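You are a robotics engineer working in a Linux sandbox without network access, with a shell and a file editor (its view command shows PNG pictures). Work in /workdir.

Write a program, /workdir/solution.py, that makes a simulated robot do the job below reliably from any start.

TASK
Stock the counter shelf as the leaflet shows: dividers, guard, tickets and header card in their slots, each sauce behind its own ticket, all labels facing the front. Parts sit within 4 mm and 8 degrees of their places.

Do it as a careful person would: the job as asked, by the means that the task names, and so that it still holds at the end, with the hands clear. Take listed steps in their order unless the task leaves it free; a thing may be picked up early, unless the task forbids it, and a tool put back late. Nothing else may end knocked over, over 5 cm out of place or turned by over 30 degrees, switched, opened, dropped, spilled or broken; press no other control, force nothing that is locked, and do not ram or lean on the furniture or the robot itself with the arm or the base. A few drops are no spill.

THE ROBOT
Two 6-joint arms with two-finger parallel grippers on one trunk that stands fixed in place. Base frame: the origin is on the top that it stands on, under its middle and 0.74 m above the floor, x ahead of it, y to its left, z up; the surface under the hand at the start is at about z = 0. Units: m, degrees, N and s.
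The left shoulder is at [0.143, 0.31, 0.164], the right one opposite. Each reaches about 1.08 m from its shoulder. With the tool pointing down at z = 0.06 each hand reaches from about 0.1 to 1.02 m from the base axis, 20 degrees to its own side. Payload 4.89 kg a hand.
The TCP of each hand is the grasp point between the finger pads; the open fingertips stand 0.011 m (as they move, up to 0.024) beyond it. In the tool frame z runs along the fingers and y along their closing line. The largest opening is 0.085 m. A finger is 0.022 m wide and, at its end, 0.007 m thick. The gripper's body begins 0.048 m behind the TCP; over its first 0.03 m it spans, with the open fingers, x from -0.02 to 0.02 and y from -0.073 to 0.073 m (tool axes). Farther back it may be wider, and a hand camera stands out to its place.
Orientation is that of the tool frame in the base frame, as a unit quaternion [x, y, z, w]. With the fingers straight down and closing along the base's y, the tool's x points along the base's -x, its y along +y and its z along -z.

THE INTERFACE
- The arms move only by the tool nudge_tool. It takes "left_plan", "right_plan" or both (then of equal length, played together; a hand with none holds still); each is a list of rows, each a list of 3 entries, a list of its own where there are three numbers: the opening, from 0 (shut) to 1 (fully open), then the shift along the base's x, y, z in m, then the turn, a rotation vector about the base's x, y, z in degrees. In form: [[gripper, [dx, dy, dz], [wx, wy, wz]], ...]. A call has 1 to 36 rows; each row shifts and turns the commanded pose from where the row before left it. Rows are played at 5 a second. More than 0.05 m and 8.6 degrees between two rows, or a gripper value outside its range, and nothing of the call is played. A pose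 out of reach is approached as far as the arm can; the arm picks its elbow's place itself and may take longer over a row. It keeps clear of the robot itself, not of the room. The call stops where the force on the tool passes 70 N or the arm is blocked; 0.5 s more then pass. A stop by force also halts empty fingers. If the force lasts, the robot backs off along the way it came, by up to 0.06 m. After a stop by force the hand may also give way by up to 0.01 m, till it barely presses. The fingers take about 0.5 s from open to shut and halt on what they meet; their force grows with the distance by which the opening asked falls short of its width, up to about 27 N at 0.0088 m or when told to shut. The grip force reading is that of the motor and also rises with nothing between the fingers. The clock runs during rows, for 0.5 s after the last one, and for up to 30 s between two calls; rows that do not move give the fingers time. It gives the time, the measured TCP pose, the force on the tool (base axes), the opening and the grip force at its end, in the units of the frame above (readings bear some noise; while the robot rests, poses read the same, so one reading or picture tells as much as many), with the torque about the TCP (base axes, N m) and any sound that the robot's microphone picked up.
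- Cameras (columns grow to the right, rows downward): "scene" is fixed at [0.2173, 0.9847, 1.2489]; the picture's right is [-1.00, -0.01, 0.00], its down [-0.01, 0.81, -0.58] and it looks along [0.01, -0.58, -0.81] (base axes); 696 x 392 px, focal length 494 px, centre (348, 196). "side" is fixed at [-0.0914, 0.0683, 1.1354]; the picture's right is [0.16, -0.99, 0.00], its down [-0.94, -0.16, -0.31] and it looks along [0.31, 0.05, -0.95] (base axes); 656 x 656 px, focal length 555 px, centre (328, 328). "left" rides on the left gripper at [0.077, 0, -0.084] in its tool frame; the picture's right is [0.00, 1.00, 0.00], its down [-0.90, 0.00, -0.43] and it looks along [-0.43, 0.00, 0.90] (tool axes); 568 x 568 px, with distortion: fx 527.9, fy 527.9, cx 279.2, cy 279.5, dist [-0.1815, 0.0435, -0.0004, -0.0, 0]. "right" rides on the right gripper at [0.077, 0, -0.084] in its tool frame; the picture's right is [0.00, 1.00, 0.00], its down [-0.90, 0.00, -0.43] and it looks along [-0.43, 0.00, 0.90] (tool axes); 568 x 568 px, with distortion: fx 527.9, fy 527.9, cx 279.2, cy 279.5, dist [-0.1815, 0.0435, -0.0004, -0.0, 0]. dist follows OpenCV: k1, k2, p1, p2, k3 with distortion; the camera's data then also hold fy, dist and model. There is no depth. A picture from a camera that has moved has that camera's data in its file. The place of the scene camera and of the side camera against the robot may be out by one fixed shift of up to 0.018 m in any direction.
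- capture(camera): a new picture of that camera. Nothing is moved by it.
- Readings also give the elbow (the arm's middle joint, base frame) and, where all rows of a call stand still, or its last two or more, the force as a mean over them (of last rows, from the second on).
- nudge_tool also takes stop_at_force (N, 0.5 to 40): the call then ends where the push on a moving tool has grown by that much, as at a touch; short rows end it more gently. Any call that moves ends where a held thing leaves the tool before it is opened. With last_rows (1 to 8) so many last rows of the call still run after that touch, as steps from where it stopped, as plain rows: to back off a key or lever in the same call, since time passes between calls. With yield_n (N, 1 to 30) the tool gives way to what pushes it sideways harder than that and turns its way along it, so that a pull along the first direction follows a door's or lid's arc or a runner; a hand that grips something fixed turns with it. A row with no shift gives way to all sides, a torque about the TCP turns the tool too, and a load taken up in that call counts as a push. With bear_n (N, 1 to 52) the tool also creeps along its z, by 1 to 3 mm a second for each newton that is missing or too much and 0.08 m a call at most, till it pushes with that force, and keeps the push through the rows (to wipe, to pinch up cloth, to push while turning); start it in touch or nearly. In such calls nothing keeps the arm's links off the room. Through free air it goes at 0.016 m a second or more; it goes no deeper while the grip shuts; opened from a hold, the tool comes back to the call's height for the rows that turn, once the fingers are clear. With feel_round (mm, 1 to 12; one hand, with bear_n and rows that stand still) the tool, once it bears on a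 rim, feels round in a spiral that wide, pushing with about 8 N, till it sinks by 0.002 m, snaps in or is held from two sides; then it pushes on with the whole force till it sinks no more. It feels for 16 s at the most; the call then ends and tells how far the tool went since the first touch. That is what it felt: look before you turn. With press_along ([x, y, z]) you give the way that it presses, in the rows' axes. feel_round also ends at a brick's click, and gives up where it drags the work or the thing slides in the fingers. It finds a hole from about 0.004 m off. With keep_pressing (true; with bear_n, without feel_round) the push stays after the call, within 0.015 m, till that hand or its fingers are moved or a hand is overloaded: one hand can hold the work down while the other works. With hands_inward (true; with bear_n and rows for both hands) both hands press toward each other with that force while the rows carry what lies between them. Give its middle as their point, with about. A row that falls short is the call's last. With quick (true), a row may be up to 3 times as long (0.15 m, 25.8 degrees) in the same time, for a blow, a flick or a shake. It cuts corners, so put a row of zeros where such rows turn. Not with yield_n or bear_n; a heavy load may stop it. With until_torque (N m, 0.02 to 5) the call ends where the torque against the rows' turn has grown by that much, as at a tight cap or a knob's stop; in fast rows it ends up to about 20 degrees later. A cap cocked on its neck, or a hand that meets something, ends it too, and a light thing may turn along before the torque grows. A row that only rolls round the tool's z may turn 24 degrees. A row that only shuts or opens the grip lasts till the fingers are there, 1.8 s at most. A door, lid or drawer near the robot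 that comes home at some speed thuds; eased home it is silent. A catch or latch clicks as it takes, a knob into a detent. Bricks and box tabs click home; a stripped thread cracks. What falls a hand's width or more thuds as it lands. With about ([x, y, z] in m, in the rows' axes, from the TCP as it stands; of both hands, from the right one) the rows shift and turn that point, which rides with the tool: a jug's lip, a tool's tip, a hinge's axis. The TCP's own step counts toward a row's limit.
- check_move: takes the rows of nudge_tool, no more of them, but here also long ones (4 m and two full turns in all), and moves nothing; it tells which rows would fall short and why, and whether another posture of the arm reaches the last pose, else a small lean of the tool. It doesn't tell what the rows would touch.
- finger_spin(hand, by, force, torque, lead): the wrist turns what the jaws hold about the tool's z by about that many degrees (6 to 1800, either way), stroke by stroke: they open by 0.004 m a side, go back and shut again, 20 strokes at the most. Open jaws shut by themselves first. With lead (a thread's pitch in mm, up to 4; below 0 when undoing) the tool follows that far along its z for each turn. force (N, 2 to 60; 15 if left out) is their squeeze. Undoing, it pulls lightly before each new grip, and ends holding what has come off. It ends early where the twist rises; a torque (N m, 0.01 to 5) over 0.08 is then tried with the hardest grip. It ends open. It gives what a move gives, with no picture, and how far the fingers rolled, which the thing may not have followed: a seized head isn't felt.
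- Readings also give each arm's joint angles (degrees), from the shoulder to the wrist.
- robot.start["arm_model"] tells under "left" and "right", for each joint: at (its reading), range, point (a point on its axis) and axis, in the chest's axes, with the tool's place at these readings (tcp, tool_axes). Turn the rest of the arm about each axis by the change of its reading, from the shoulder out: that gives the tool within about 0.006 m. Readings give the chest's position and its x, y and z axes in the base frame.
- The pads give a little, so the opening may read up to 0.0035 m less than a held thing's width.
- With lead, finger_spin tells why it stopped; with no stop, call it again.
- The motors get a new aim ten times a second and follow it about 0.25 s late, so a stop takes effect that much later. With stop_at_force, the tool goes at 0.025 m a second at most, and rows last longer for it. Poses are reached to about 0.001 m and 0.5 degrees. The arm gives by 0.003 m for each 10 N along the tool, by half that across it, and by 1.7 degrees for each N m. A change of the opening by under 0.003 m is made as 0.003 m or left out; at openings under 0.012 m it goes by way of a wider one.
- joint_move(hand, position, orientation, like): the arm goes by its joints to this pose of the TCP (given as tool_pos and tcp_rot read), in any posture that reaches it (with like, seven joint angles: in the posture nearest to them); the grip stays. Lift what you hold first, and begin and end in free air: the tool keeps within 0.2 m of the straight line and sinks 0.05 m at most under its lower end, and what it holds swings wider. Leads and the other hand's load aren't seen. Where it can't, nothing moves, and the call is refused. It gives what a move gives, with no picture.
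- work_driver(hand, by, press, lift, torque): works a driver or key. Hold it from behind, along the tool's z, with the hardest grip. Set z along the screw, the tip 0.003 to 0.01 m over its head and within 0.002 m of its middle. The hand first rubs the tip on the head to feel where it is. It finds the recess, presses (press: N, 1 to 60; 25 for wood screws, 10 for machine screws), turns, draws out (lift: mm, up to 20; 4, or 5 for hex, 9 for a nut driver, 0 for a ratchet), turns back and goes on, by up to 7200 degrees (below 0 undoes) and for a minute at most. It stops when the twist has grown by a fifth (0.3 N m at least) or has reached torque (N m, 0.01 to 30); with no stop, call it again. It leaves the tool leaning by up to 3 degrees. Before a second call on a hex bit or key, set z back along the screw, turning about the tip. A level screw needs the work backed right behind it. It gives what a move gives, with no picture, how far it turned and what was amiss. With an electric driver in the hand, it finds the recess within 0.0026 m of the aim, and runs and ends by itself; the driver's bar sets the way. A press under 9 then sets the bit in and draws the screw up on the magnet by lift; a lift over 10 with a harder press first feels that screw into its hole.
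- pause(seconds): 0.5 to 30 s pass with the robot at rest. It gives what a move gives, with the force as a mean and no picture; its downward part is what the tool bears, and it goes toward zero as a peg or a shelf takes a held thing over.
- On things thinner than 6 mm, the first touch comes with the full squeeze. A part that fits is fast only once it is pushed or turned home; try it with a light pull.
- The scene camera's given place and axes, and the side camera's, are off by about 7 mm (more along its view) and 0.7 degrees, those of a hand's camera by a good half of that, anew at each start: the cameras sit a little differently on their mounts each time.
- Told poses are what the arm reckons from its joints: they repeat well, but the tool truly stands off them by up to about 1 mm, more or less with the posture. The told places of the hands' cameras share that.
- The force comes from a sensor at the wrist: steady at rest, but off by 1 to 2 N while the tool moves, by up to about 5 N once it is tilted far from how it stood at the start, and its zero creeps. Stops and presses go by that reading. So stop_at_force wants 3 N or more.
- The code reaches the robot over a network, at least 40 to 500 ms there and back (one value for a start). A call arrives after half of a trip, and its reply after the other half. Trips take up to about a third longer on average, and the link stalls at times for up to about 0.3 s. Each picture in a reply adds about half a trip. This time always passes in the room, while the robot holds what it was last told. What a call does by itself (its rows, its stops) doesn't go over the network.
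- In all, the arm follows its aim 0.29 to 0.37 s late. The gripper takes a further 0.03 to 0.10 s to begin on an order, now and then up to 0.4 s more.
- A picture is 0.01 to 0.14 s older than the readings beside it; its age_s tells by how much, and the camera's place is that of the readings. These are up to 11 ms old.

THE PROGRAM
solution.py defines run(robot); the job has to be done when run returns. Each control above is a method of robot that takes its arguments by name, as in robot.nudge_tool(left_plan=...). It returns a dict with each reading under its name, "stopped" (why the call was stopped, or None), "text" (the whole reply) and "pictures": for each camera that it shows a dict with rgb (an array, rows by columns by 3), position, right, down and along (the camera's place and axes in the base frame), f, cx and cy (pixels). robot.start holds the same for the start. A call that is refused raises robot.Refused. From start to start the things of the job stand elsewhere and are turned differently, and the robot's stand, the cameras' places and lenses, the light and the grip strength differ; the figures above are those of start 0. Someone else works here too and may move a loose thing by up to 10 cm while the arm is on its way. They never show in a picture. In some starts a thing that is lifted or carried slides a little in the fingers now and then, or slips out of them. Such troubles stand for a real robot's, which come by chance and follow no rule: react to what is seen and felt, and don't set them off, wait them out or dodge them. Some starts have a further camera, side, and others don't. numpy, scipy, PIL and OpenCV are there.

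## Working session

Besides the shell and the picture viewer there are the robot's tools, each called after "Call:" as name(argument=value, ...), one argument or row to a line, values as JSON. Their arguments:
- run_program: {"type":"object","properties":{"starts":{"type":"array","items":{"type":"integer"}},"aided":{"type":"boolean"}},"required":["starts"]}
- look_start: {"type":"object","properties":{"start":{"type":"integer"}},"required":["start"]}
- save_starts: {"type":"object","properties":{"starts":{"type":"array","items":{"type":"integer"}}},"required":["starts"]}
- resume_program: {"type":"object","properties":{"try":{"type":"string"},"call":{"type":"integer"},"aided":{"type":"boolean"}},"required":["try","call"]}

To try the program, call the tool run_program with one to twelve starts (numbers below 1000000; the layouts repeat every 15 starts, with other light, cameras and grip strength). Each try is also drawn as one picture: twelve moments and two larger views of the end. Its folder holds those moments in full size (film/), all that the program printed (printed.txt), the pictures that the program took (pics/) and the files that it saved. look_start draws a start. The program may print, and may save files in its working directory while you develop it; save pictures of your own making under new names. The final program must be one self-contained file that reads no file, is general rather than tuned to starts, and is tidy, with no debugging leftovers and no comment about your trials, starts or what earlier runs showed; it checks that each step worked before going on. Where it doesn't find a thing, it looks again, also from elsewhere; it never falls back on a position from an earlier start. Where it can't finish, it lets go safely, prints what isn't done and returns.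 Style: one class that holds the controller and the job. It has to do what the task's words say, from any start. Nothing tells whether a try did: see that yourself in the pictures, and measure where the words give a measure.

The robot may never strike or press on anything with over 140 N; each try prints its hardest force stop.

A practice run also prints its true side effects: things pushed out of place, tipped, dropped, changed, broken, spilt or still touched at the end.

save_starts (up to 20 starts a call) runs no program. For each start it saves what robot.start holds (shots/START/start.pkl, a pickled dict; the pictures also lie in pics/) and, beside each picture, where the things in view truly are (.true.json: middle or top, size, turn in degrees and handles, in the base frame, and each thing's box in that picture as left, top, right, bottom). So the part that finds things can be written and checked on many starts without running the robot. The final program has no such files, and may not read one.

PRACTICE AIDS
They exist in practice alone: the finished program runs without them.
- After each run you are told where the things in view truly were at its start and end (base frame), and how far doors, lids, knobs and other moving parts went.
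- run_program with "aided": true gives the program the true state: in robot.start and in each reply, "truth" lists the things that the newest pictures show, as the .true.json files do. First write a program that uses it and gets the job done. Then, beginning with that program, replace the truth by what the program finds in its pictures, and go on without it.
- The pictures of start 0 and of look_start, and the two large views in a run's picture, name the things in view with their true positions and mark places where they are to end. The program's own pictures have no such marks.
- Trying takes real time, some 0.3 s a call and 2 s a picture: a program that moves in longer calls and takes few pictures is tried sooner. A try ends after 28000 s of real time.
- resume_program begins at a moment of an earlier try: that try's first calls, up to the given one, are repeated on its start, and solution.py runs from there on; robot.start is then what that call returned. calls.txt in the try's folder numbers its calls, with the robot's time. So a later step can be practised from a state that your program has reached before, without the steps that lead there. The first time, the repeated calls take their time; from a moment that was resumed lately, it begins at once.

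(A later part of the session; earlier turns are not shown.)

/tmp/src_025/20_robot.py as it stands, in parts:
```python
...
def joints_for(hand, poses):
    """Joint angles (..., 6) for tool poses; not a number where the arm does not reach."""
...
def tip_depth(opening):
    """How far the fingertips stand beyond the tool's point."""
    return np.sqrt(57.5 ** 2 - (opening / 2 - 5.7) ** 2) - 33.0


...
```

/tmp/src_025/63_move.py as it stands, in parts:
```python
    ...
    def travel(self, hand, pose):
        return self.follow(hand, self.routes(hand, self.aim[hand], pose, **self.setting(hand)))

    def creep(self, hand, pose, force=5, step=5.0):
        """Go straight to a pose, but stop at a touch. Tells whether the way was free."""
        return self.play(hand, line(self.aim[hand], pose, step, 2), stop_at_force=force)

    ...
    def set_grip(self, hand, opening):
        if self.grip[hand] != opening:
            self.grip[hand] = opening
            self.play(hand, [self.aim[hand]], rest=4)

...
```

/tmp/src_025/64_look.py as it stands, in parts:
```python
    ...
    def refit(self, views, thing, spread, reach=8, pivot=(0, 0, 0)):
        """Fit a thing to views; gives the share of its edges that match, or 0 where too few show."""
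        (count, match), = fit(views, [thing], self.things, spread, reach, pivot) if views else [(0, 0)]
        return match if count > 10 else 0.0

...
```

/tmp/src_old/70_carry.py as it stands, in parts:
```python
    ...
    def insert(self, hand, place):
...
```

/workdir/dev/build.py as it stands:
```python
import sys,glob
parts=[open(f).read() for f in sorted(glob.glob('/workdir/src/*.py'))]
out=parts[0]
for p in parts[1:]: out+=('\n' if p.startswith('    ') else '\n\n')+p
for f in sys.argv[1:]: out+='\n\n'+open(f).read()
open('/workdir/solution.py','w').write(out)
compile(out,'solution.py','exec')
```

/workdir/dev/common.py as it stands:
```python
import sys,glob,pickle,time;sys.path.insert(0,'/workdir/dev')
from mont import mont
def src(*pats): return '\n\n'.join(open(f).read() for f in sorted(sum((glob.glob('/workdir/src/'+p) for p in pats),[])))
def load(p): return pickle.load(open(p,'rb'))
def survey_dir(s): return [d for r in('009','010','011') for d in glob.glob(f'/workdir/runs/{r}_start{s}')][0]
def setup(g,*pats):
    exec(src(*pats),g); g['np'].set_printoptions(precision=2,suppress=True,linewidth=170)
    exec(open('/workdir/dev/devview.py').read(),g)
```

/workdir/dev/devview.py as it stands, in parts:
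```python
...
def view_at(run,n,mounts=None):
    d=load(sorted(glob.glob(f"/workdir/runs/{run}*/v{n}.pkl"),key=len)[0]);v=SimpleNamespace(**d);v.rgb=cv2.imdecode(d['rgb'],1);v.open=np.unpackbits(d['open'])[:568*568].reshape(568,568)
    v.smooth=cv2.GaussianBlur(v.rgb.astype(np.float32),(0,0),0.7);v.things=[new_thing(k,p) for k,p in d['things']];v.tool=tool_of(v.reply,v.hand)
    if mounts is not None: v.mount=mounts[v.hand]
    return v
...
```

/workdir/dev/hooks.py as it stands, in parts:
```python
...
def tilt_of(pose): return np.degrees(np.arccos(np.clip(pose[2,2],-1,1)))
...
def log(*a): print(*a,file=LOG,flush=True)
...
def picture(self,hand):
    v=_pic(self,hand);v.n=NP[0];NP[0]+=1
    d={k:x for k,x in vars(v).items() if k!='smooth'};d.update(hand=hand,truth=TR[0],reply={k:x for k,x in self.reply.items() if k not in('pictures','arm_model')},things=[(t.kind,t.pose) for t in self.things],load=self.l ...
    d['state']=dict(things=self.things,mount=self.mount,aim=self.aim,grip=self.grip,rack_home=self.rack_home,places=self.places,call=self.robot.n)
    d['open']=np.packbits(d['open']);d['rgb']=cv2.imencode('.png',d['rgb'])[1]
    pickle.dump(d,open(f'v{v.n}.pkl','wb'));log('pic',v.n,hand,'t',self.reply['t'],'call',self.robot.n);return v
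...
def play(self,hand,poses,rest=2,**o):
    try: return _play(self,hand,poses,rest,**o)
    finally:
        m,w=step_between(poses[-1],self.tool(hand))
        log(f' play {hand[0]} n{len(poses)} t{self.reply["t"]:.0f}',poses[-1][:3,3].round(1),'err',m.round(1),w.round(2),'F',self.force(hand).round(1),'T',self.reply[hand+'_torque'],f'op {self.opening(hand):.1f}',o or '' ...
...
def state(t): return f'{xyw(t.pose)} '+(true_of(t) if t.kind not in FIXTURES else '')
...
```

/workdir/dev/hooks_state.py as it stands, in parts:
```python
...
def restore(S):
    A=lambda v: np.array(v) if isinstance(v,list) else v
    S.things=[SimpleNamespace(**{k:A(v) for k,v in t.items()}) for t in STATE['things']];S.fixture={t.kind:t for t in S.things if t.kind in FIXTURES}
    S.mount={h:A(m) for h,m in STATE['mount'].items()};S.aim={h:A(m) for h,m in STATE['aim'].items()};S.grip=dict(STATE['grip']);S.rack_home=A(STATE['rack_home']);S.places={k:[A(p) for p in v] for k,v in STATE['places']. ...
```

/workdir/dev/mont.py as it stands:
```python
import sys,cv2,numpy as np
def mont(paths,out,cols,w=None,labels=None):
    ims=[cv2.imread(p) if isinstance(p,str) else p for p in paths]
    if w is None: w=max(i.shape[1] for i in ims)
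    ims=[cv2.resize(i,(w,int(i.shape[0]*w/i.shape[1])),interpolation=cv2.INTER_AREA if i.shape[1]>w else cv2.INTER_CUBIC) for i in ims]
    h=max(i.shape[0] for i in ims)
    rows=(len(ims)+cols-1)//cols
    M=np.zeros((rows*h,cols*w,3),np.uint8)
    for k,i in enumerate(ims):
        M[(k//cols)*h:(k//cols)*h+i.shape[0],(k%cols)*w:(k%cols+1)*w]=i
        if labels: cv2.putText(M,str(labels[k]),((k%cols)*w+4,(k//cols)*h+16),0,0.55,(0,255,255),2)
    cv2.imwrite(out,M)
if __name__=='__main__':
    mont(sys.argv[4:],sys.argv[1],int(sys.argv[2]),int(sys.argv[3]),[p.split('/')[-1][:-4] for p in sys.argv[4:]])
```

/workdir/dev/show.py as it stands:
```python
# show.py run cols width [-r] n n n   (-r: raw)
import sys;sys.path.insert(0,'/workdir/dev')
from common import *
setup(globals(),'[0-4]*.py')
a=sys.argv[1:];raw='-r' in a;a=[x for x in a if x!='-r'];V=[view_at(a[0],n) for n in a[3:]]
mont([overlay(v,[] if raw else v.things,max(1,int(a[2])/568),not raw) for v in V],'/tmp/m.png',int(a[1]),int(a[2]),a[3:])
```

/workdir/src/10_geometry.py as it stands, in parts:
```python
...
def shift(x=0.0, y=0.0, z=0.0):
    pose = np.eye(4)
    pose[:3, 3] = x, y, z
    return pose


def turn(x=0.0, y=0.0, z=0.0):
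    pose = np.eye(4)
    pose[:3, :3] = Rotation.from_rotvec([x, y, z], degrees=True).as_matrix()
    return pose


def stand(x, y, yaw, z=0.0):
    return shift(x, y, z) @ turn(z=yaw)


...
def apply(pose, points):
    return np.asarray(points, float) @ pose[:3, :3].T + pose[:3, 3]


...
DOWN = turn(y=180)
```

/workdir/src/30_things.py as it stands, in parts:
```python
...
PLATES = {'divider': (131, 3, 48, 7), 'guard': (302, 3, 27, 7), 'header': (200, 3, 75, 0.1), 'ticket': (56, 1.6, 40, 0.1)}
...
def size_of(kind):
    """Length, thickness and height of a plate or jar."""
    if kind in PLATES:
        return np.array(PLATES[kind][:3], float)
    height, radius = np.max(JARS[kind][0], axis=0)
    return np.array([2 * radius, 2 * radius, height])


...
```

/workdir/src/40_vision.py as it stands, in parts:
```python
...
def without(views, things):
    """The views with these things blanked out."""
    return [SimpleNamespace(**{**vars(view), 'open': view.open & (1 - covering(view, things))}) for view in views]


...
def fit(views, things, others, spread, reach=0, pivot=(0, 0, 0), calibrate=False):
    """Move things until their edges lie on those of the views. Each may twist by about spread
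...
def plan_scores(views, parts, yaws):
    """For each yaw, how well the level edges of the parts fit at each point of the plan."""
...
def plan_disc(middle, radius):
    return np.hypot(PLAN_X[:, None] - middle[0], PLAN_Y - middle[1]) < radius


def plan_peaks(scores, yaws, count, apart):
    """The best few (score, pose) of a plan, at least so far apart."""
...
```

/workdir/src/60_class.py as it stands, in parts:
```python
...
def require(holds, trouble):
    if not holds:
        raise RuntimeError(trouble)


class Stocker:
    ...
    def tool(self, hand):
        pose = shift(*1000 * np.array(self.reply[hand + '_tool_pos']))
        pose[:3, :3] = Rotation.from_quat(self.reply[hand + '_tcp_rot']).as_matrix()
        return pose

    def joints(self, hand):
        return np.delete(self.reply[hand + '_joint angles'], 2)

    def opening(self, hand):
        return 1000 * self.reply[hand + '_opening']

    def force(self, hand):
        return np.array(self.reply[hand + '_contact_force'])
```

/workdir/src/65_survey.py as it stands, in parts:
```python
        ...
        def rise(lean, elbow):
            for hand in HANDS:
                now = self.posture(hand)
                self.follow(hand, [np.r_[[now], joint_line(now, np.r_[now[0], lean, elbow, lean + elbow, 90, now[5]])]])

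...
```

```bash
cd /workdir; cut -c1-230 runs/030_start4/log.txt | grep -v "^left_\|^chest\|elbow\|joint\|tcp_rot\|mean force\|torque\|^t:"; python3 dev/show.py 030_start4 5 320 -r 0 1 2 3 4
```

```text
room [np.float64(0.30864180046028444), np.float64(0.308641800460582), np.float64(0.30864180046030754), np.float64(0.30864180046029066)]
 play r n1 t299 [  94.6 -185.6  307.1] err [-0.3 -0.3  0.5] [ 0.08  0.14 -0.16] F [-0.2  0.8  0.6] T [-0.12, -0.05, 0.0] op 64.0   
 play r n15 t304 [ 196.  -135.    86.1] err [ 0.9 -0.3  0.6] [0.   0.11 0.08] F [-0.4  0.8  0.8] T [-0.14, -0.09, 0.0] op 64.0   
pic 0 right t 303.5 call 4
< refit [v0] hot pot ticket = 0.84 [ 216.  -136.1    8.8  -90.6] vs true [-0.  -0.9 -0.2] yaw 0.4 tilt 90/90.0 hot pot dip price ticket
0.8413673 [ 215.99 -136.1     8.8    69.02  -69.7   -69.7 ]
 play r n11 t307 [ 196.  -135.9   32.1] err [ 0.3 -1.   1. ] [0.   0.11 0.08] F [-0.4  1.3  0.7] T [-0.2, -0.08, 0.0] op 64.0 {'stop_at_force': 5}  
 play r n15 t310 [ 196.  -135.9   22.1] err [ 0.2 -0.6  4. ] [0.   0.11 0.08] F [-0.7  0.7  1.2] T [-0.13, -0.11, -0.02] op 64.0 {'stop_at_force': 3} stopped in row 12 (right hand): touch 
touch at 7.9672316415393
 play r n1 t311 [ 196.2 -136.5   28.5] err [ 0.1 -0.3  0. ] [0. 0. 0.] F [-0.3  1.2 -0.1] T [-0.2, -0.07, -0.01] op 64.0   
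pic 1 right t 311.3 call 8
 play r n1 t313 [ 196.2 -136.5   28.5] err [ 0.  -0.3 -0.1] [-0.    0.   -0.23] F [0.1 1.6 0.4] T [-0.27, -0.01, -0.02] op 55.3   
right_tool_pos: [0.1962, -0.1368, 0.0284]
right_contact_force: [0.1, 1.6, 0.4]
right_opening: 0.0553
right_grip_force: 3.5
pic 2 right t 313.4 call 10
 play r n9 t316 [ 196.2 -136.5   68.5] err [-0.2 -0.2 -1.1] [-0.    0.   -0.23] F [-0.5  0.7  0.1] T [-0.12, -0.07, 0.0] op 53.9 {'stop_at_force': 15}  
pic 3 right t 316.5 call 12
[{'name': 'hot pot dip price ticket', 'centre': [0.195, -0.14, 0.009], 'size': [0.056, 0.002, 0.04], 'yaw': -89.0, 'tilt': 90, 'foot_top_z': [0.008, 0.01]}]
right_tool_pos: [0.196, -0.1367, 0.0674]
right_contact_force: [-0.5, 0.7, 0.1]
right_opening: 0.0539
right_grip_force: 0.2
 play r n1 t319 [ 196.2 -136.5   68.5] err [ 0.   0.  -0.3] [ 0.11 -0.   -0.23] F [-0.8  0.7  0.3] T [-0.1, -0.12, 0.01] op 0.0   
pic 4 right t 318.8 call 14
[{'name': 'hot pot dip price ticket', 'centre': [0.195, -0.14, 0.009], 'size': [0.056, 0.002, 0.04], 'yaw': -89.0, 'tilt': 90, 'foot_top_z': [0.008, 0.01]}]
right_tool_pos: [0.1962, -0.1365, 0.0682]
right_contact_force: [-0.8, 0.7, 0.3]
right_opening: 0.0
right_grip_force: 31.7
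 play r n8 t322 [ 196.2 -136.5   30.5] err [ 0.2 -0.1  3. ] [ 0.11 -0.   -0.23] F [-0.7  0.6  2.5] T [-0.15, -0.05, 0.01] op 0.0 {'stop_at_force': 5} stopped in row 9 (right hand): touch 
 play r n1 t324 [ 196.4 -136.6   33.5] err [ 0.   0.  -0.5] [-0.   -0.11 -0.  ] F [-0.1  0.8  0.8] T [-0.12, -0.03, 0.02] op 64.0   
 play r n27 t330 [ 196.4 -136.6  165.5] err [-0.5 -0.1 -0.2] [-0.   -0.11 -0.  ] F [-0.2  1.3  0.5] T [-0.22, -0.05, -0.02] op 64.0 {'stop_at_force': 12}  
pic 5 right t 330.2 call 18
```

View /tmp/m.png

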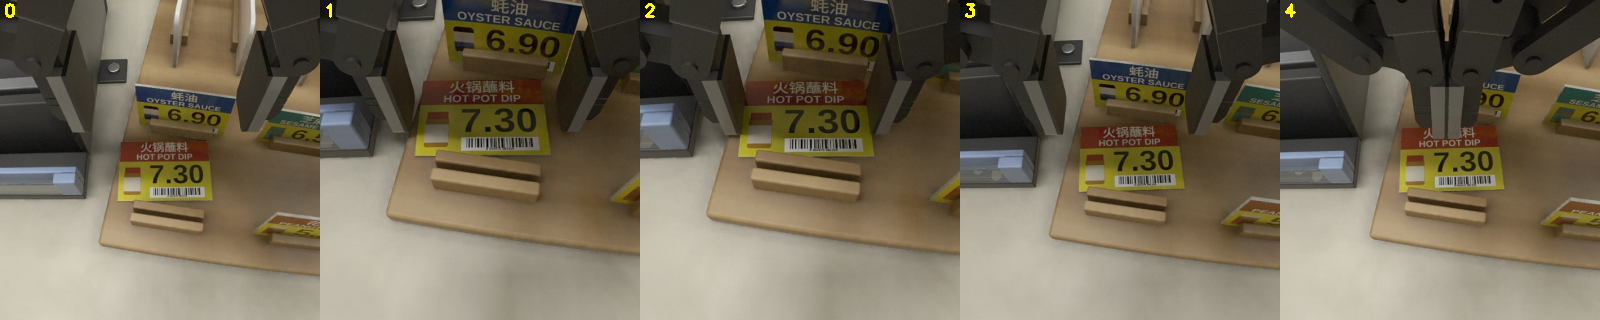

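```bash
cd /workdir; cat > dev/hooks_test.py <<'E'
def work(self):
    restore(self);t=[x for x in self.things if x.name=='hot pot ticket'][0];h='right'
    self.rise(h);self.set_grip(h,64)
    self.picture(h)
    for more,shut,bear in((0.0,53,0),(-0.5,53,0),(0,0,0),(0,0,3)):
        T=[x for x in TR[0] if 'hot pot dip p' in x['name']][0];X,Y=1000*np.array(T['centre'][:2]);W=T['yaw']
        if T['tilt']!=90: break
        t.pose=stand(X,Y,W,8.8)@turn(x=90)@shift(z=-20)
        g=min([stand(X,Y,W+a,8+tip_depth(64))@DOWN for a in (90,-90)],key=lambda g:abs(joints_for(h,g)[5]-self.joints(h)[5]))
        require(self.travel(h,shift(z=40)@g),'no way');v=self.picture(h);self.refit([v],t,[1.5,0,1.5,0,2,0],12,(0,0,20))
        self.creep(h,shift(z=6)@g);self.creep(h,shift(z=-4)@g,3,0.7);log('touch at',self.tool(h)[2,3]-tip_depth(64))
        up=tip_depth(56)-tip_depth(64)+more
        if bear:
            self.grip[h]=shut;self.play(h,[self.aim[h]],rest=6,bear_n=bear);self.aim[h]=self.tool(h)
        else:
            self.play(h,[shift(z=up)@self.aim[h]]);self.set_grip(h,shut)
        log('GRIP',more,shut,bear,self.opening(h),self.reply[h+'_grip_force'],self.force(h));self.picture(h)
        self.creep(h,shift(z=30)@self.aim[h],15);self.picture(h);log('LIFT',self.opening(h),self.reply[h+'_grip_force'],[x for x in TR[0] if 'hot pot dip p' in x['name']])
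        if self.opening(h)>54: self.creep(h,shift(z=-28)@self.aim[h],5)
        self.set_grip(h,64);self.creep(h,shift(z=30)@self.aim[h],15);self.picture(h)
Stocker.work=work
E
python3 dev/build.py dev/hooks.py dev/hooks_state.py dev/hooks_test.py
```

```text
(no output)
```

Call:
resume_program(
  try="027_start4",
  call=144,
  aided=true,
)

```text
start 4: the program ran to its end; ended at 383 s after 55 calls; force stops 0; side effects: none; picture: runs/031_start4/film.png
truly, at the start (base frame, m): shelf divider middle [0.345, -0.156, 0.032], turned -10.0 degrees; shelf divider middle [0.337, -0.203, 0.032], turned -10.0 degrees; shelf divider middle [0.328, -0.251, 0.032], turned -10.0 degrees; front guard middle [0.266, -0.34, 0.022], turned -10.0 degrees; header card middle [0.274, -0.296, 0.046], turned -10.0 degrees; peanut butter price ticket middle [0.152, -0.213, 0.028], turned -100.0 degrees; sesame paste price ticket middle [0.213, -0.224, 0.028], turned -100.0 degrees; hot pot dip price ticket middle [0.166, -0.136, 0.028], turned -100.0 degrees; oyster sauce price ticket middle [0.227, -0.147, 0.028], turned -100.0 degrees; small sesame paste jar middle [0.27, 0.505, 0.044], turned -36.0 degrees; small peanut butter jar middle [0.274, 0.427, 0.044], turned -121.0 degrees; small hot pot dip jar middle [0.279, 0.35, 0.052], turned -11.0 degrees; small peanut butter jar middle [0.347, 0.51, 0.044], turned -166.0 degrees; small sesame paste jar middle [0.352, 0.432, 0.044], turned -106.0 degrees; small hot pot dip jar middle [0.357, 0.354, 0.052], turned -71.0 degrees; small oyster sauce bottle middle [0.43, 0.437, 0.063], turned -141.0 degrees
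truly, at the end (base frame, m): shelf divider middle [0.345, -0.156, 0.032], turned -10.0 degrees; shelf divider middle [0.336, -0.203, 0.032], turned -10.0 degrees; shelf divider middle [0.328, -0.25, 0.032], turned -10.0 degrees; front guard middle [0.266, -0.34, 0.022], turned -10.0 degrees; header card middle [0.274, -0.295, 0.046], turned -10.0 degrees; peanut butter price ticket middle [0.152, -0.213, 0.028], turned -100.0 degrees; sesame paste price ticket middle [0.211, -0.223, 0.028], turned -100.0 degrees; hot pot dip price ticket middle [0.197, -0.129, 0.009], turned -90.0 degrees; oyster sauce price ticket middle [0.227, -0.147, 0.028], turned -100.0 degrees; small sesame paste jar middle [0.27, 0.505, 0.044], turned -36.0 degrees; small peanut butter jar middle [0.274, 0.427, 0.044], turned -121.0 degrees; small hot pot dip jar middle [0.279, 0.35, 0.052], turned -11.0 degrees; small peanut butter jar middle [0.347, 0.51, 0.044], turned -166.0 degrees; small sesame paste jar middle [0.352, 0.432, 0.044], turned -106.0 degrees; small hot pot dip jar middle [0.357, 0.354, 0.052], turned -71.0 degrees; small oyster sauce bottle middle [0.43, 0.437, 0.063], turned -141.0 degrees
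```

```bash
cd /workdir; grep "GRIP\|LIFT\|touch at\|pic\|Error\|!!" runs/031_start4/log.txt | cut -c1-230 ; python3 dev/show.py 031_start4 4 320 -r 2 3 6 7 10 11 14 15
```

```text
pic 0 right t 299.2 call 2
pic 1 right t 303.9 call 5
touch at 7.867231641539298
GRIP 0.0 53 0 55.300000000000004 17.0 [-0.4  0.3  3.3]
pic 2 right t 312.9 call 10
pic 3 right t 315.6 call 12
LIFT 55.300000000000004 16.9 [{'name': 'hot pot dip price ticket', 'centre': [0.196, -0.136, 0.038], 'size': [0.056, 0.002, 0.04], 'yaw': -91.0, 'tilt': 90, 'foot_top_z': [0.038, 0.039]}]
pic 4 right t 322.5 call 16
pic 5 right t 326.7 call 19
touch at 7.767231641539297
GRIP -0.5 53 0 55.599999999999994 17.7 [-0.8  0.7  4.7]
pic 6 right t 335.6 call 24
pic 7 right t 338.3 call 26
LIFT 55.300000000000004 16.8 [{'name': 'hot pot dip price ticket', 'centre': [0.196, -0.136, 0.038], 'size': [0.056, 0.002, 0.04], 'yaw': -91.0, 'tilt': 90, 'foot_top_z': [0.037, 0.039]}]
pic 8 right t 345.1 call 30
pic 9 right t 349.4 call 33
touch at 7.667231641539299
GRIP 0 0 0 0.0 34.7 [-2.1  0.7 17.1]
pic 10 right t 358.2 call 38
pic 11 right t 359.5 call 40
LIFT 0.0 36.4 [{'name': 'hot pot dip price ticket', 'centre': [0.197, -0.129, 0.009], 'size': [0.056, 0.002, 0.04], 'yaw': -90.0, 'tilt': 90, 'foot_top_z': [0.008, 0.01]}]
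pic 12 right t 364.3 call 43
pic 13 right t 369.4 call 46
touch at 19.667231641539296
GRIP 0 0 3 0.0 35.9 [0.  1.2 1.2]
pic 14 right t 375.6 call 50
pic 15 right t 378.3 call 52
LIFT 0.0 36.4 [{'name': 'hot pot dip price ticket', 'centre': [0.197, -0.129, 0.009], 'size': [0.056, 0.002, 0.04], 'yaw': -90.0, 'tilt': 90, 'foot_top_z': [0.008, 0.01]}]
pic 16 right t 383.1 call 55
```

View /tmp/m.png

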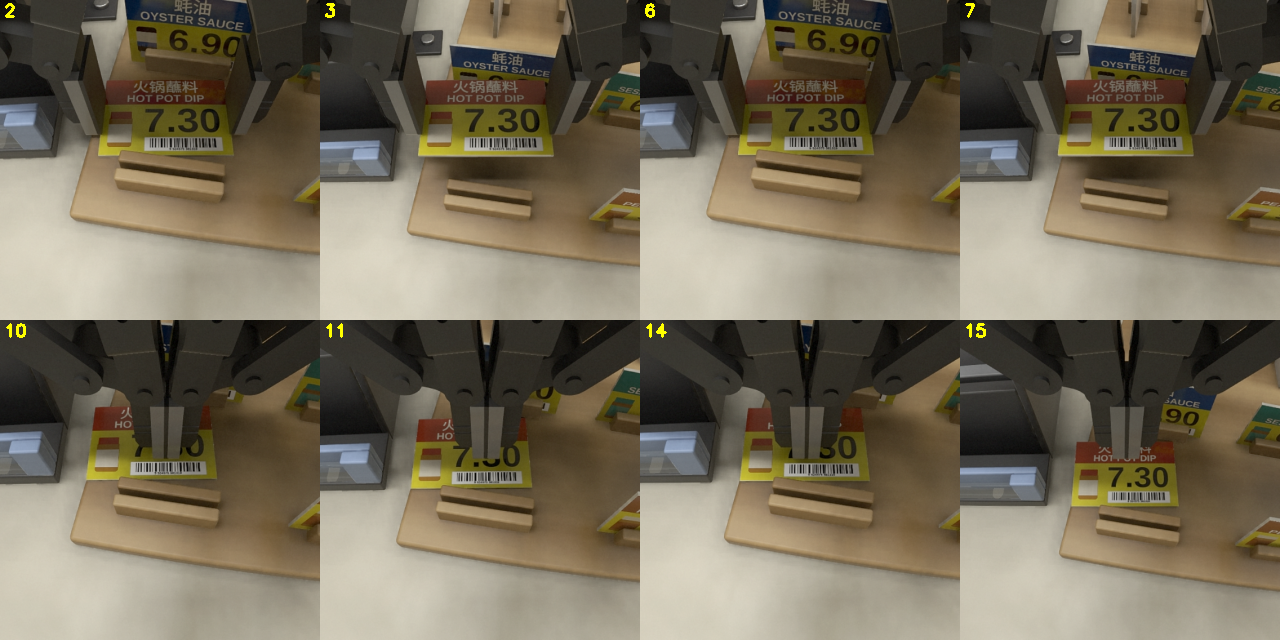

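```bash
cd /workdir; cat dev/common.py; cat dev/ed.py; cat > dev/fallen.py <<'E'
import sys,re,ast;sys.path.insert(0,'/workdir/dev')
from offline import *
def cases():
    for f in sorted(glob.glob('/workdir/runs/027_start*/log.txt')):
        run=f.split('/')[-2]
        for l in open(f):
            m=re.match(r'DROP (.*?) (\[[\d, ]+\]) \[(.*?)\] (.*)',l)
            if m: yield run,m[1],ast.literal_eval(m[2]),np.array(m[3].split(),float)
def truth_of(v,kind,c):
    L=[x for x in v.truth if kind in x['name'] and ('ticket' in x['name'])==(kind=='ticket')]
    return min(L,key=lambda x:np.linalg.norm(1000*np.array(x['centre'])-c)) if L else None
def hyp(kind,tilt,level):
    l,t,h=size_of(kind);a=np.radians(tilt)
    return shift(z=level+h/2*np.cos(a)+t/2*np.sin(a))@turn(x=tilt)@shift(z=-h/2)
if __name__=='__main__':
  C=list(cases())
  for k in map(int,sys.argv[1:]):
    run,name,ns,last=C[k];t0=time.time()
    V=[view_at(run,n) for n in ns];things=V[-1].state['things'];plate=[t for t in things if t.name==name and t.source is not None][0]
    things=[t for t in things if t is plate or t.source is None]
    bare=without(V,[o for o in things if o.kind in PLATES and o is not plate]);h=size_of(plate.kind)[2];fits=[]
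    for tilt,level in [(0,8),(0,18),(25,8),(25,18),(50,8),(50,18),(72,4),(72,18),(90,4),(90,18)]:
        yaws=np.arange(0,360 if tilt%90 else 180,2 if plate.kind!='ticket' else 4);H=hyp(plate.kind,tilt,level)
        scores=plan_scores(bare,[(plate.kind,H)],yaws)*plan_disc(last[:3],150)
        for sc,pose in plan_peaks(scores,yaws,3,20):
            plate.pose=pose@H
            for spread,reach in (([5,3,3,8,1,1],20),([1.5,1.5,1.5,2,1,1],8)):
                (count,match),=fit(V,[plate],things,spread,reach,(0,0,h/2))
            fits.append((match*min(count/150,1),count,sc,tilt,level,plate.pose))
    fits.sort(key=lambda f:-f[0]);print(k,run,name,round(time.time()-t0),'s');seen=[]
    for m,count,sc,tilt,level,P in fits:
        c=apply(P,[0,0,h/2])
        if any(np.linalg.norm(c-s)<3 for s in seen): continue
        seen.append(c);T=truth_of(V[-1],plate.kind,c)
        print(f'   {m:.2f} n{count} plan {sc:.2f} from {tilt},{level}: {c.round(1)} tilt {tilt_of(P):.0f}  off {np.linalg.norm(c-1000*np.array(T["centre"])):.1f} true tilt {T["tilt"]}',flush=True)
        if len(seen)>2: break
E
(python3 dev/fallen.py 0 1 2 3 4 5 6 7 8 9 10 > /tmp/fa.txt 2>&1 &); python3 dev/fallen.py 11 12 13 14 15 16 17 18 19 20 > /tmp/fb.txt 2>&1; sleep 30; cat /tmp/fa.txt /tmp/fb.txt
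```

```text
import sys,glob,pickle,time;sys.path.insert(0,'/workdir/dev')
from mont import mont
def src(*pats): return '\n\n'.join(open(f).read() for f in sorted(sum((glob.glob('/workdir/src/'+p) for p in pats),[])))
def load(p): return pickle.load(open(p,'rb'))
def survey_dir(s): return [d for r in('009','010','011') for d in glob.glob(f'/workdir/runs/{r}_start{s}')][0]
def setup(g,*pats):
    exec(src(*pats),g); g['np'].set_printoptions(precision=2,suppress=True,linewidth=170)
    exec(open('/workdir/dev/devview.py').read(),g)
def edit(p,*pairs):
    p='/workdir/'+(p if '/' in p else 'src/'+p);s=open(p).read()
    for a,b in pairs:
        if isinstance(a,tuple):
            i=s.index(a[0]);j=s.index(a[1],i) if a[1] else len(s);s=s[:i]+b+s[j:]
        else:
            assert s.count(a)==1,(p,a,s.count(a));s=s.replace(a,b)
    open(p,'w').write(s)
0 027_start12 sesame ticket 30 s
   0.98 n432 plan 0.57 from 90,18: [ 253.9 -360.5    9.8] tilt 89  off 2.0 true tilt 90
   0.81 n125 plan 0.34 from 90,4: [ 198.5 -432.5    5.3] tilt 91  off 78.7 true tilt 0
   0.70 n294 plan 0.35 from 0,8: [ 223.7 -339.8   27.8] tilt 1  off 20.8 true tilt 0
1 027_start12 hot pot ticket 25 s
   0.94 n430 plan 0.66 from 72,4: [ 254.2 -360.7   10.7] tilt 89  off 2.5 true tilt 90
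   0.89 n484 plan 0.41 from 90,18: [ 210.8 -276.2    7.6] tilt 74  off 2.4 true tilt 106
   0.72 n307 plan 0.39 from 72,4: [ 249.9 -280.3   10.2] tilt 80  off 38.5 true tilt 106
2 027_start12 divider 39 s
   0.92 n465 plan 0.47 from 90,18: [ 407.9 -345.8   21. ] tilt 91  off 2.1 true tilt 90
   0.87 n280 plan 0.36 from 90,4: [ 488.4 -381.2    5.6] tilt 91  off 89.0 true tilt 90
   0.59 n90 plan 0.37 from 90,4: [ 263.8 -321.8    4.5] tilt 91  off 147.8 true tilt 90
3 027_start12 header 41 s
   0.86 n568 plan 0.58 from 72,18: [ 322.3 -485.9   33.6] tilt 69  off 2.0 true tilt 69
   0.60 n616 plan 0.51 from 50,18: [ 323.3 -483.1   39.2] tilt 58  off 6.6 true tilt 69
   0.53 n84 plan 0.44 from 90,4: [ 420.9 -336.7    5.9] tilt 90  off 179.3 true tilt 69
4 027_start14 sesame ticket 25 s
   0.95 n484 plan 0.48 from 72,18: [ 253.1 -335.1   15.3] tilt 73  off 0.9 true tilt 108
   0.83 n133 plan 0.36 from 72,4: [ 316.1 -198.8    5. ] tilt 85  off 98.1 true tilt 0
   0.68 n109 plan 0.32 from 90,4: [ 218.  -356.2    5.3] tilt 90  off 23.2 true tilt 0
5 027_start14 hot pot ticket 24 s
   0.99 n437 plan 0.69 from 72,4: [ 252.7 -334.9   15. ] tilt 72  off 0.3 true tilt 108
   0.96 n303 plan 0.49 from 72,4: [ 206.9 -266.9    9.1] tilt 84  off 1.2 true tilt 90
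   0.89 n334 plan 0.35 from 25,8: [ 215.  -351.4   28.1] tilt 2  off 1.1 true tilt 0
6 027_start14 divider 44 s
   0.94 n189 plan 0.38 from 90,4: [ 482.1 -291.9    5.9] tilt 90  off 91.2 true tilt 106
   0.78 n502 plan 0.33 from 72,18: [ 391.5 -300.7   16.4] tilt 75  off 1.5 true tilt 106
   0.70 n461 plan 0.44 from 90,18: [ 392.  -301.7   19.4] tilt 96  off 3.4 true tilt 106
7 027_start2 peanut ticket 22 s
   0.94 n463 plan 0.45 from 90,18: [  91.  -246.8   15.1] tilt 107  off 1.6 true tilt 107
   0.84 n126 plan 0.29 from 72,4: [ 104.6 -116.7    5.4] tilt 87  off 41.3 true tilt 0
   0.79 n124 plan 0.28 from 90,4: [  92.8 -116.6    6. ] tilt 91  off 34.9 true tilt 0
8 027_start2 oyster ticket 25 s
   0.90 n424 plan 0.36 from 72,18: [  90.9 -246.7   14.8] tilt 73  off 1.6 true tilt 107
   0.82 n198 plan 0.29 from 90,4: [ 120.6 -124.9    6.5] tilt 82  off 41.0 true tilt 90
   0.73 n484 plan 0.41 from 90,18: [ 149.  -124.7   18.6] tilt 90  off 18.4 true tilt 90
9 027_start2 divider 39 s
   0.96 n296 plan 0.37 from 90,4: [ 338.6 -164.5    4.9] tilt 89  off 91.7 true tilt 90
   0.84 n491 plan 0.58 from 72,4: [ 251.3 -145.4   20.6] tilt 90  off 2.1 true tilt 90
   0.81 n179 plan 0.32 from 90,18: [302.5 -18.3  18.8] tilt 100  off 139.0 true tilt 90
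11 027_start3 sesame ticket 27 s
   0.94 n144 plan 0.33 from 90,4: [ 202.3 -291.9    5.8] tilt 90  off 71.8 true tilt 0
   0.93 n145 plan 0.27 from 90,4: [ 194.5 -318.7    5.8] tilt 90  off 98.6 true tilt 0
   0.85 n484 plan 0.48 from 0,8: [ 279.5 -242.4   39.8] tilt 0  off 2.1 true tilt 0
12 027_start3 hot pot ticket 23 s
   0.97 n152 plan 0.34 from 90,4: [ 200.8 -295.7    5.8] tilt 88  off 75.6 true tilt 0
   0.86 n255 plan 0.28 from 90,4: [ 245.6 -142.8    6.1] tilt 89  off 34.3 true tilt 0
   0.84 n484 plan 0.53 from 0,18: [ 279.3 -242.1   40.1] tilt 0  off 2.0 true tilt 0
13 027_start3 divider 41 s
   0.96 n318 plan 0.35 from 90,4: [ 491.2 -253.9    5.4] tilt 90  off 93.6 true tilt 90
   0.93 n162 plan 0.36 from 90,4: [ 468.8 -329.8    5.8] tilt 91  off 95.0 true tilt 0
   0.87 n490 plan 0.31 from 72,18: [ 399.9 -258.6   20.7] tilt 89  off 1.8 true tilt 90
14 027_start4 sesame ticket 25 s
   0.96 n194 plan 0.25 from 90,4: [ 175.3 -120.4    5.4] tilt 88  off 29.3 true tilt 0
   0.92 n398 plan 0.50 from 0,8: [ 210.8 -223.7   28.2] tilt 5  off 0.4 true tilt 5
   0.64 n105 plan 0.25 from 90,4: [ 140.5 -270.5    5.5] tilt 90  off 62.8 true tilt 0
15 027_start4 hot pot ticket 21 s
   0.90 n413 plan 0.50 from 72,4: [ 196.1 -135.2    9. ] tilt 88  off 0.3 true tilt 90
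   0.87 n376 plan 0.50 from 0,8: [ 211.  -223.6   27.6] tilt 5  off 0.5 true tilt 5
   0.66 n204 plan 0.62 from 25,18: [214.3 -32.   34.2] tilt 18  off 107.6 true tilt 90
16 027_start4 divider 44 s
   0.96 n270 plan 0.34 from 90,4: [ 422.1 -211.1    5.6] tilt 90  off 90.3 true tilt 0
   0.90 n560 plan 0.45 from 0,18: [ 323.7 -250.8   32. ] tilt 0  off 0.4 true tilt 0
   0.79 n126 plan 0.36 from 90,4: [ 402.7 -318.7    5.4] tilt 91  off 107.1 true tilt 0
17 027_start7 sesame ticket 23 s
   0.99 n359 plan 0.57 from 90,18: [ 253.4 -430.6    8.9] tilt 89  off 0.9 true tilt 90
   0.75 n117 plan 0.33 from 90,4: [ 202.  -484.3    4.5] tilt 89  off 69.6 true tilt 0
   0.73 n390 plan 0.36 from 0,8: [ 219.6 -421.4   28.8] tilt 2  off 1.1 true tilt 0
18 027_start7 hot pot ticket 19 s
   0.97 n151 plan 0.30 from 90,4: [ 202.1 -482.6    4.3] tilt 86  off 68.2 true tilt 0
   0.96 n415 plan 0.67 from 72,4: [ 252.8 -430.7   10.1] tilt 90  off 1.8 true tilt 90
   0.90 n257 plan 0.32 from 90,4: [ 239.8 -336.5    5.3] tilt 86  off 31.6 true tilt 20
19 027_start7 divider 43 s
   0.93 n295 plan 0.34 from 90,4: [ 489.8 -441.2    3.9] tilt 91  off 90.2 true tilt 90
   0.89 n490 plan 0.54 from 90,18: [ 411.7 -400.4   20.9] tilt 90  off 1.5 true tilt 90
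   0.77 n125 plan 0.32 from 90,4: [ 470.  -516.1    4.8] tilt 93  off 93.6 true tilt 0
20 027_start7 header 40 s
   0.86 n544 plan 0.57 from 72,18: [ 326.4 -547.1   33. ] tilt 69  off 1.5 true tilt 70
   0.83 n219 plan 0.36 from 90,4: [ 273.4 -527.5    4.9] tilt 89  off 62.0 true tilt 70
   0.60 n592 plan 0.43 from 50,18: [ 327.1 -543.5   40.8] tilt 56  off 9.2 true tilt 70
```

```bash
cd /workdir; grep -n "sight\b\|> deliver" runs/026_start50/log.txt | head -14 | cut -c1-150; grep -n "pic" runs/026_start50/log.txt | sed -n '26,52p' | tr '\n' ';' | cut -c1-1200; python3 dev/show.py 027_start2 4 400 -r 41 42 43 44
```

```text
140:> deliver divider right tilt 0 at [-0.  0. 46.] t 179.3 call 87
161:< sight right 0.57 = True [331.9  41.7  83.9   0.1]  grasp [-0.8  3.1 47.2  0.   0.2  0. ]
184:> deliver divider right tilt 0 at [-0.  0. 46.] t 261.1 call 121
204:< sight right 0.57 = True [331.8 -32.3  85.7  -0.1]  grasp [ 0.5  1.3 46.   0.  -0.   0. ]
223:> deliver divider right tilt 0 at [-0.  0. 46.] t 319.6 call 148
243:< sight right 0.57 = True [ 332.  -109.    86.2   -0.1]  grasp [ 0.4  1.5 46.7  0.  -0.   0. ]
262:> deliver header right tilt 0 at [-0.  0. 59.] t 374.9 call 175
282:< sight right 0.57 = True [411.7 -32.4 173.6 -89.9]  grasp [-1.1 -0.4 76.5  0.  -0.1  0. ]
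300:> deliver guard right tilt 0 at [20. -0. 38.] t 438.4 call 203
352:> deliver guard right tilt 0 at [-20.   0.  38.] t 506.0 call 230
373:< sight right 0.57 = True [270.9 -32.7 125.1 -90.2]  grasp [-21.3  -0.4  38.3  -0.    0.1   0.1]
396:> deliver sesame ticket right tilt 9 at [ 4. -0. 54.] t 597.8 call 263
446:> deliver sesame ticket left tilt 0 at [-0.  0. 52.] t 684.3 call 295
470:< sight left 0.57 = True [236.5   8.   53.2 -89.3]  grasp [ 2.5 -0.5 52.1 -0.  -0.5  0.1]
143:pic 25 right t 196.6 call 92;154:pic 26 right t 224.2 call 102;156:pic 27 left t 224.2 call 103;178:pic 28 left t 248.3 call 116;186:pic 29 right t 269.1 call 124;197:pic 30 right t 292.3 call 133;199:pic 31 left t 292.3 call 134;217:pic 32 left t 310.5 call 144;225:pic 33 right t 325.0 call 151;236:pic 34 right t 347.4 call 160;238:pic 35 left t 347.4 call 161;256:pic 36 left t 365.5 call 171;264:pic 37 right t 381.0 call 178;275:pic 38 right t 412.2 call 189;277:pic 39 left t 412.2 call 190;294:pic 40 left t 428.9 call 199;302:pic 41 right t 444.8 call 206;320:pic 42 right t 481.4 call 219;323:pic 43 right t 487.3 call 222;326:pic 44 right t 493.0 call 225;329:pic 45 right t 506.0 call 229;355:pic 46 right t 523.0 call 235;366:pic 47 right t 556.8 call 246;368:pic 48 left t 556.8 call 247;391:pic 49 left t 590.5 call 260;398:pic 50 right t 612.4 call 267;417:pic 51 right t 645.5 call 281;
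```

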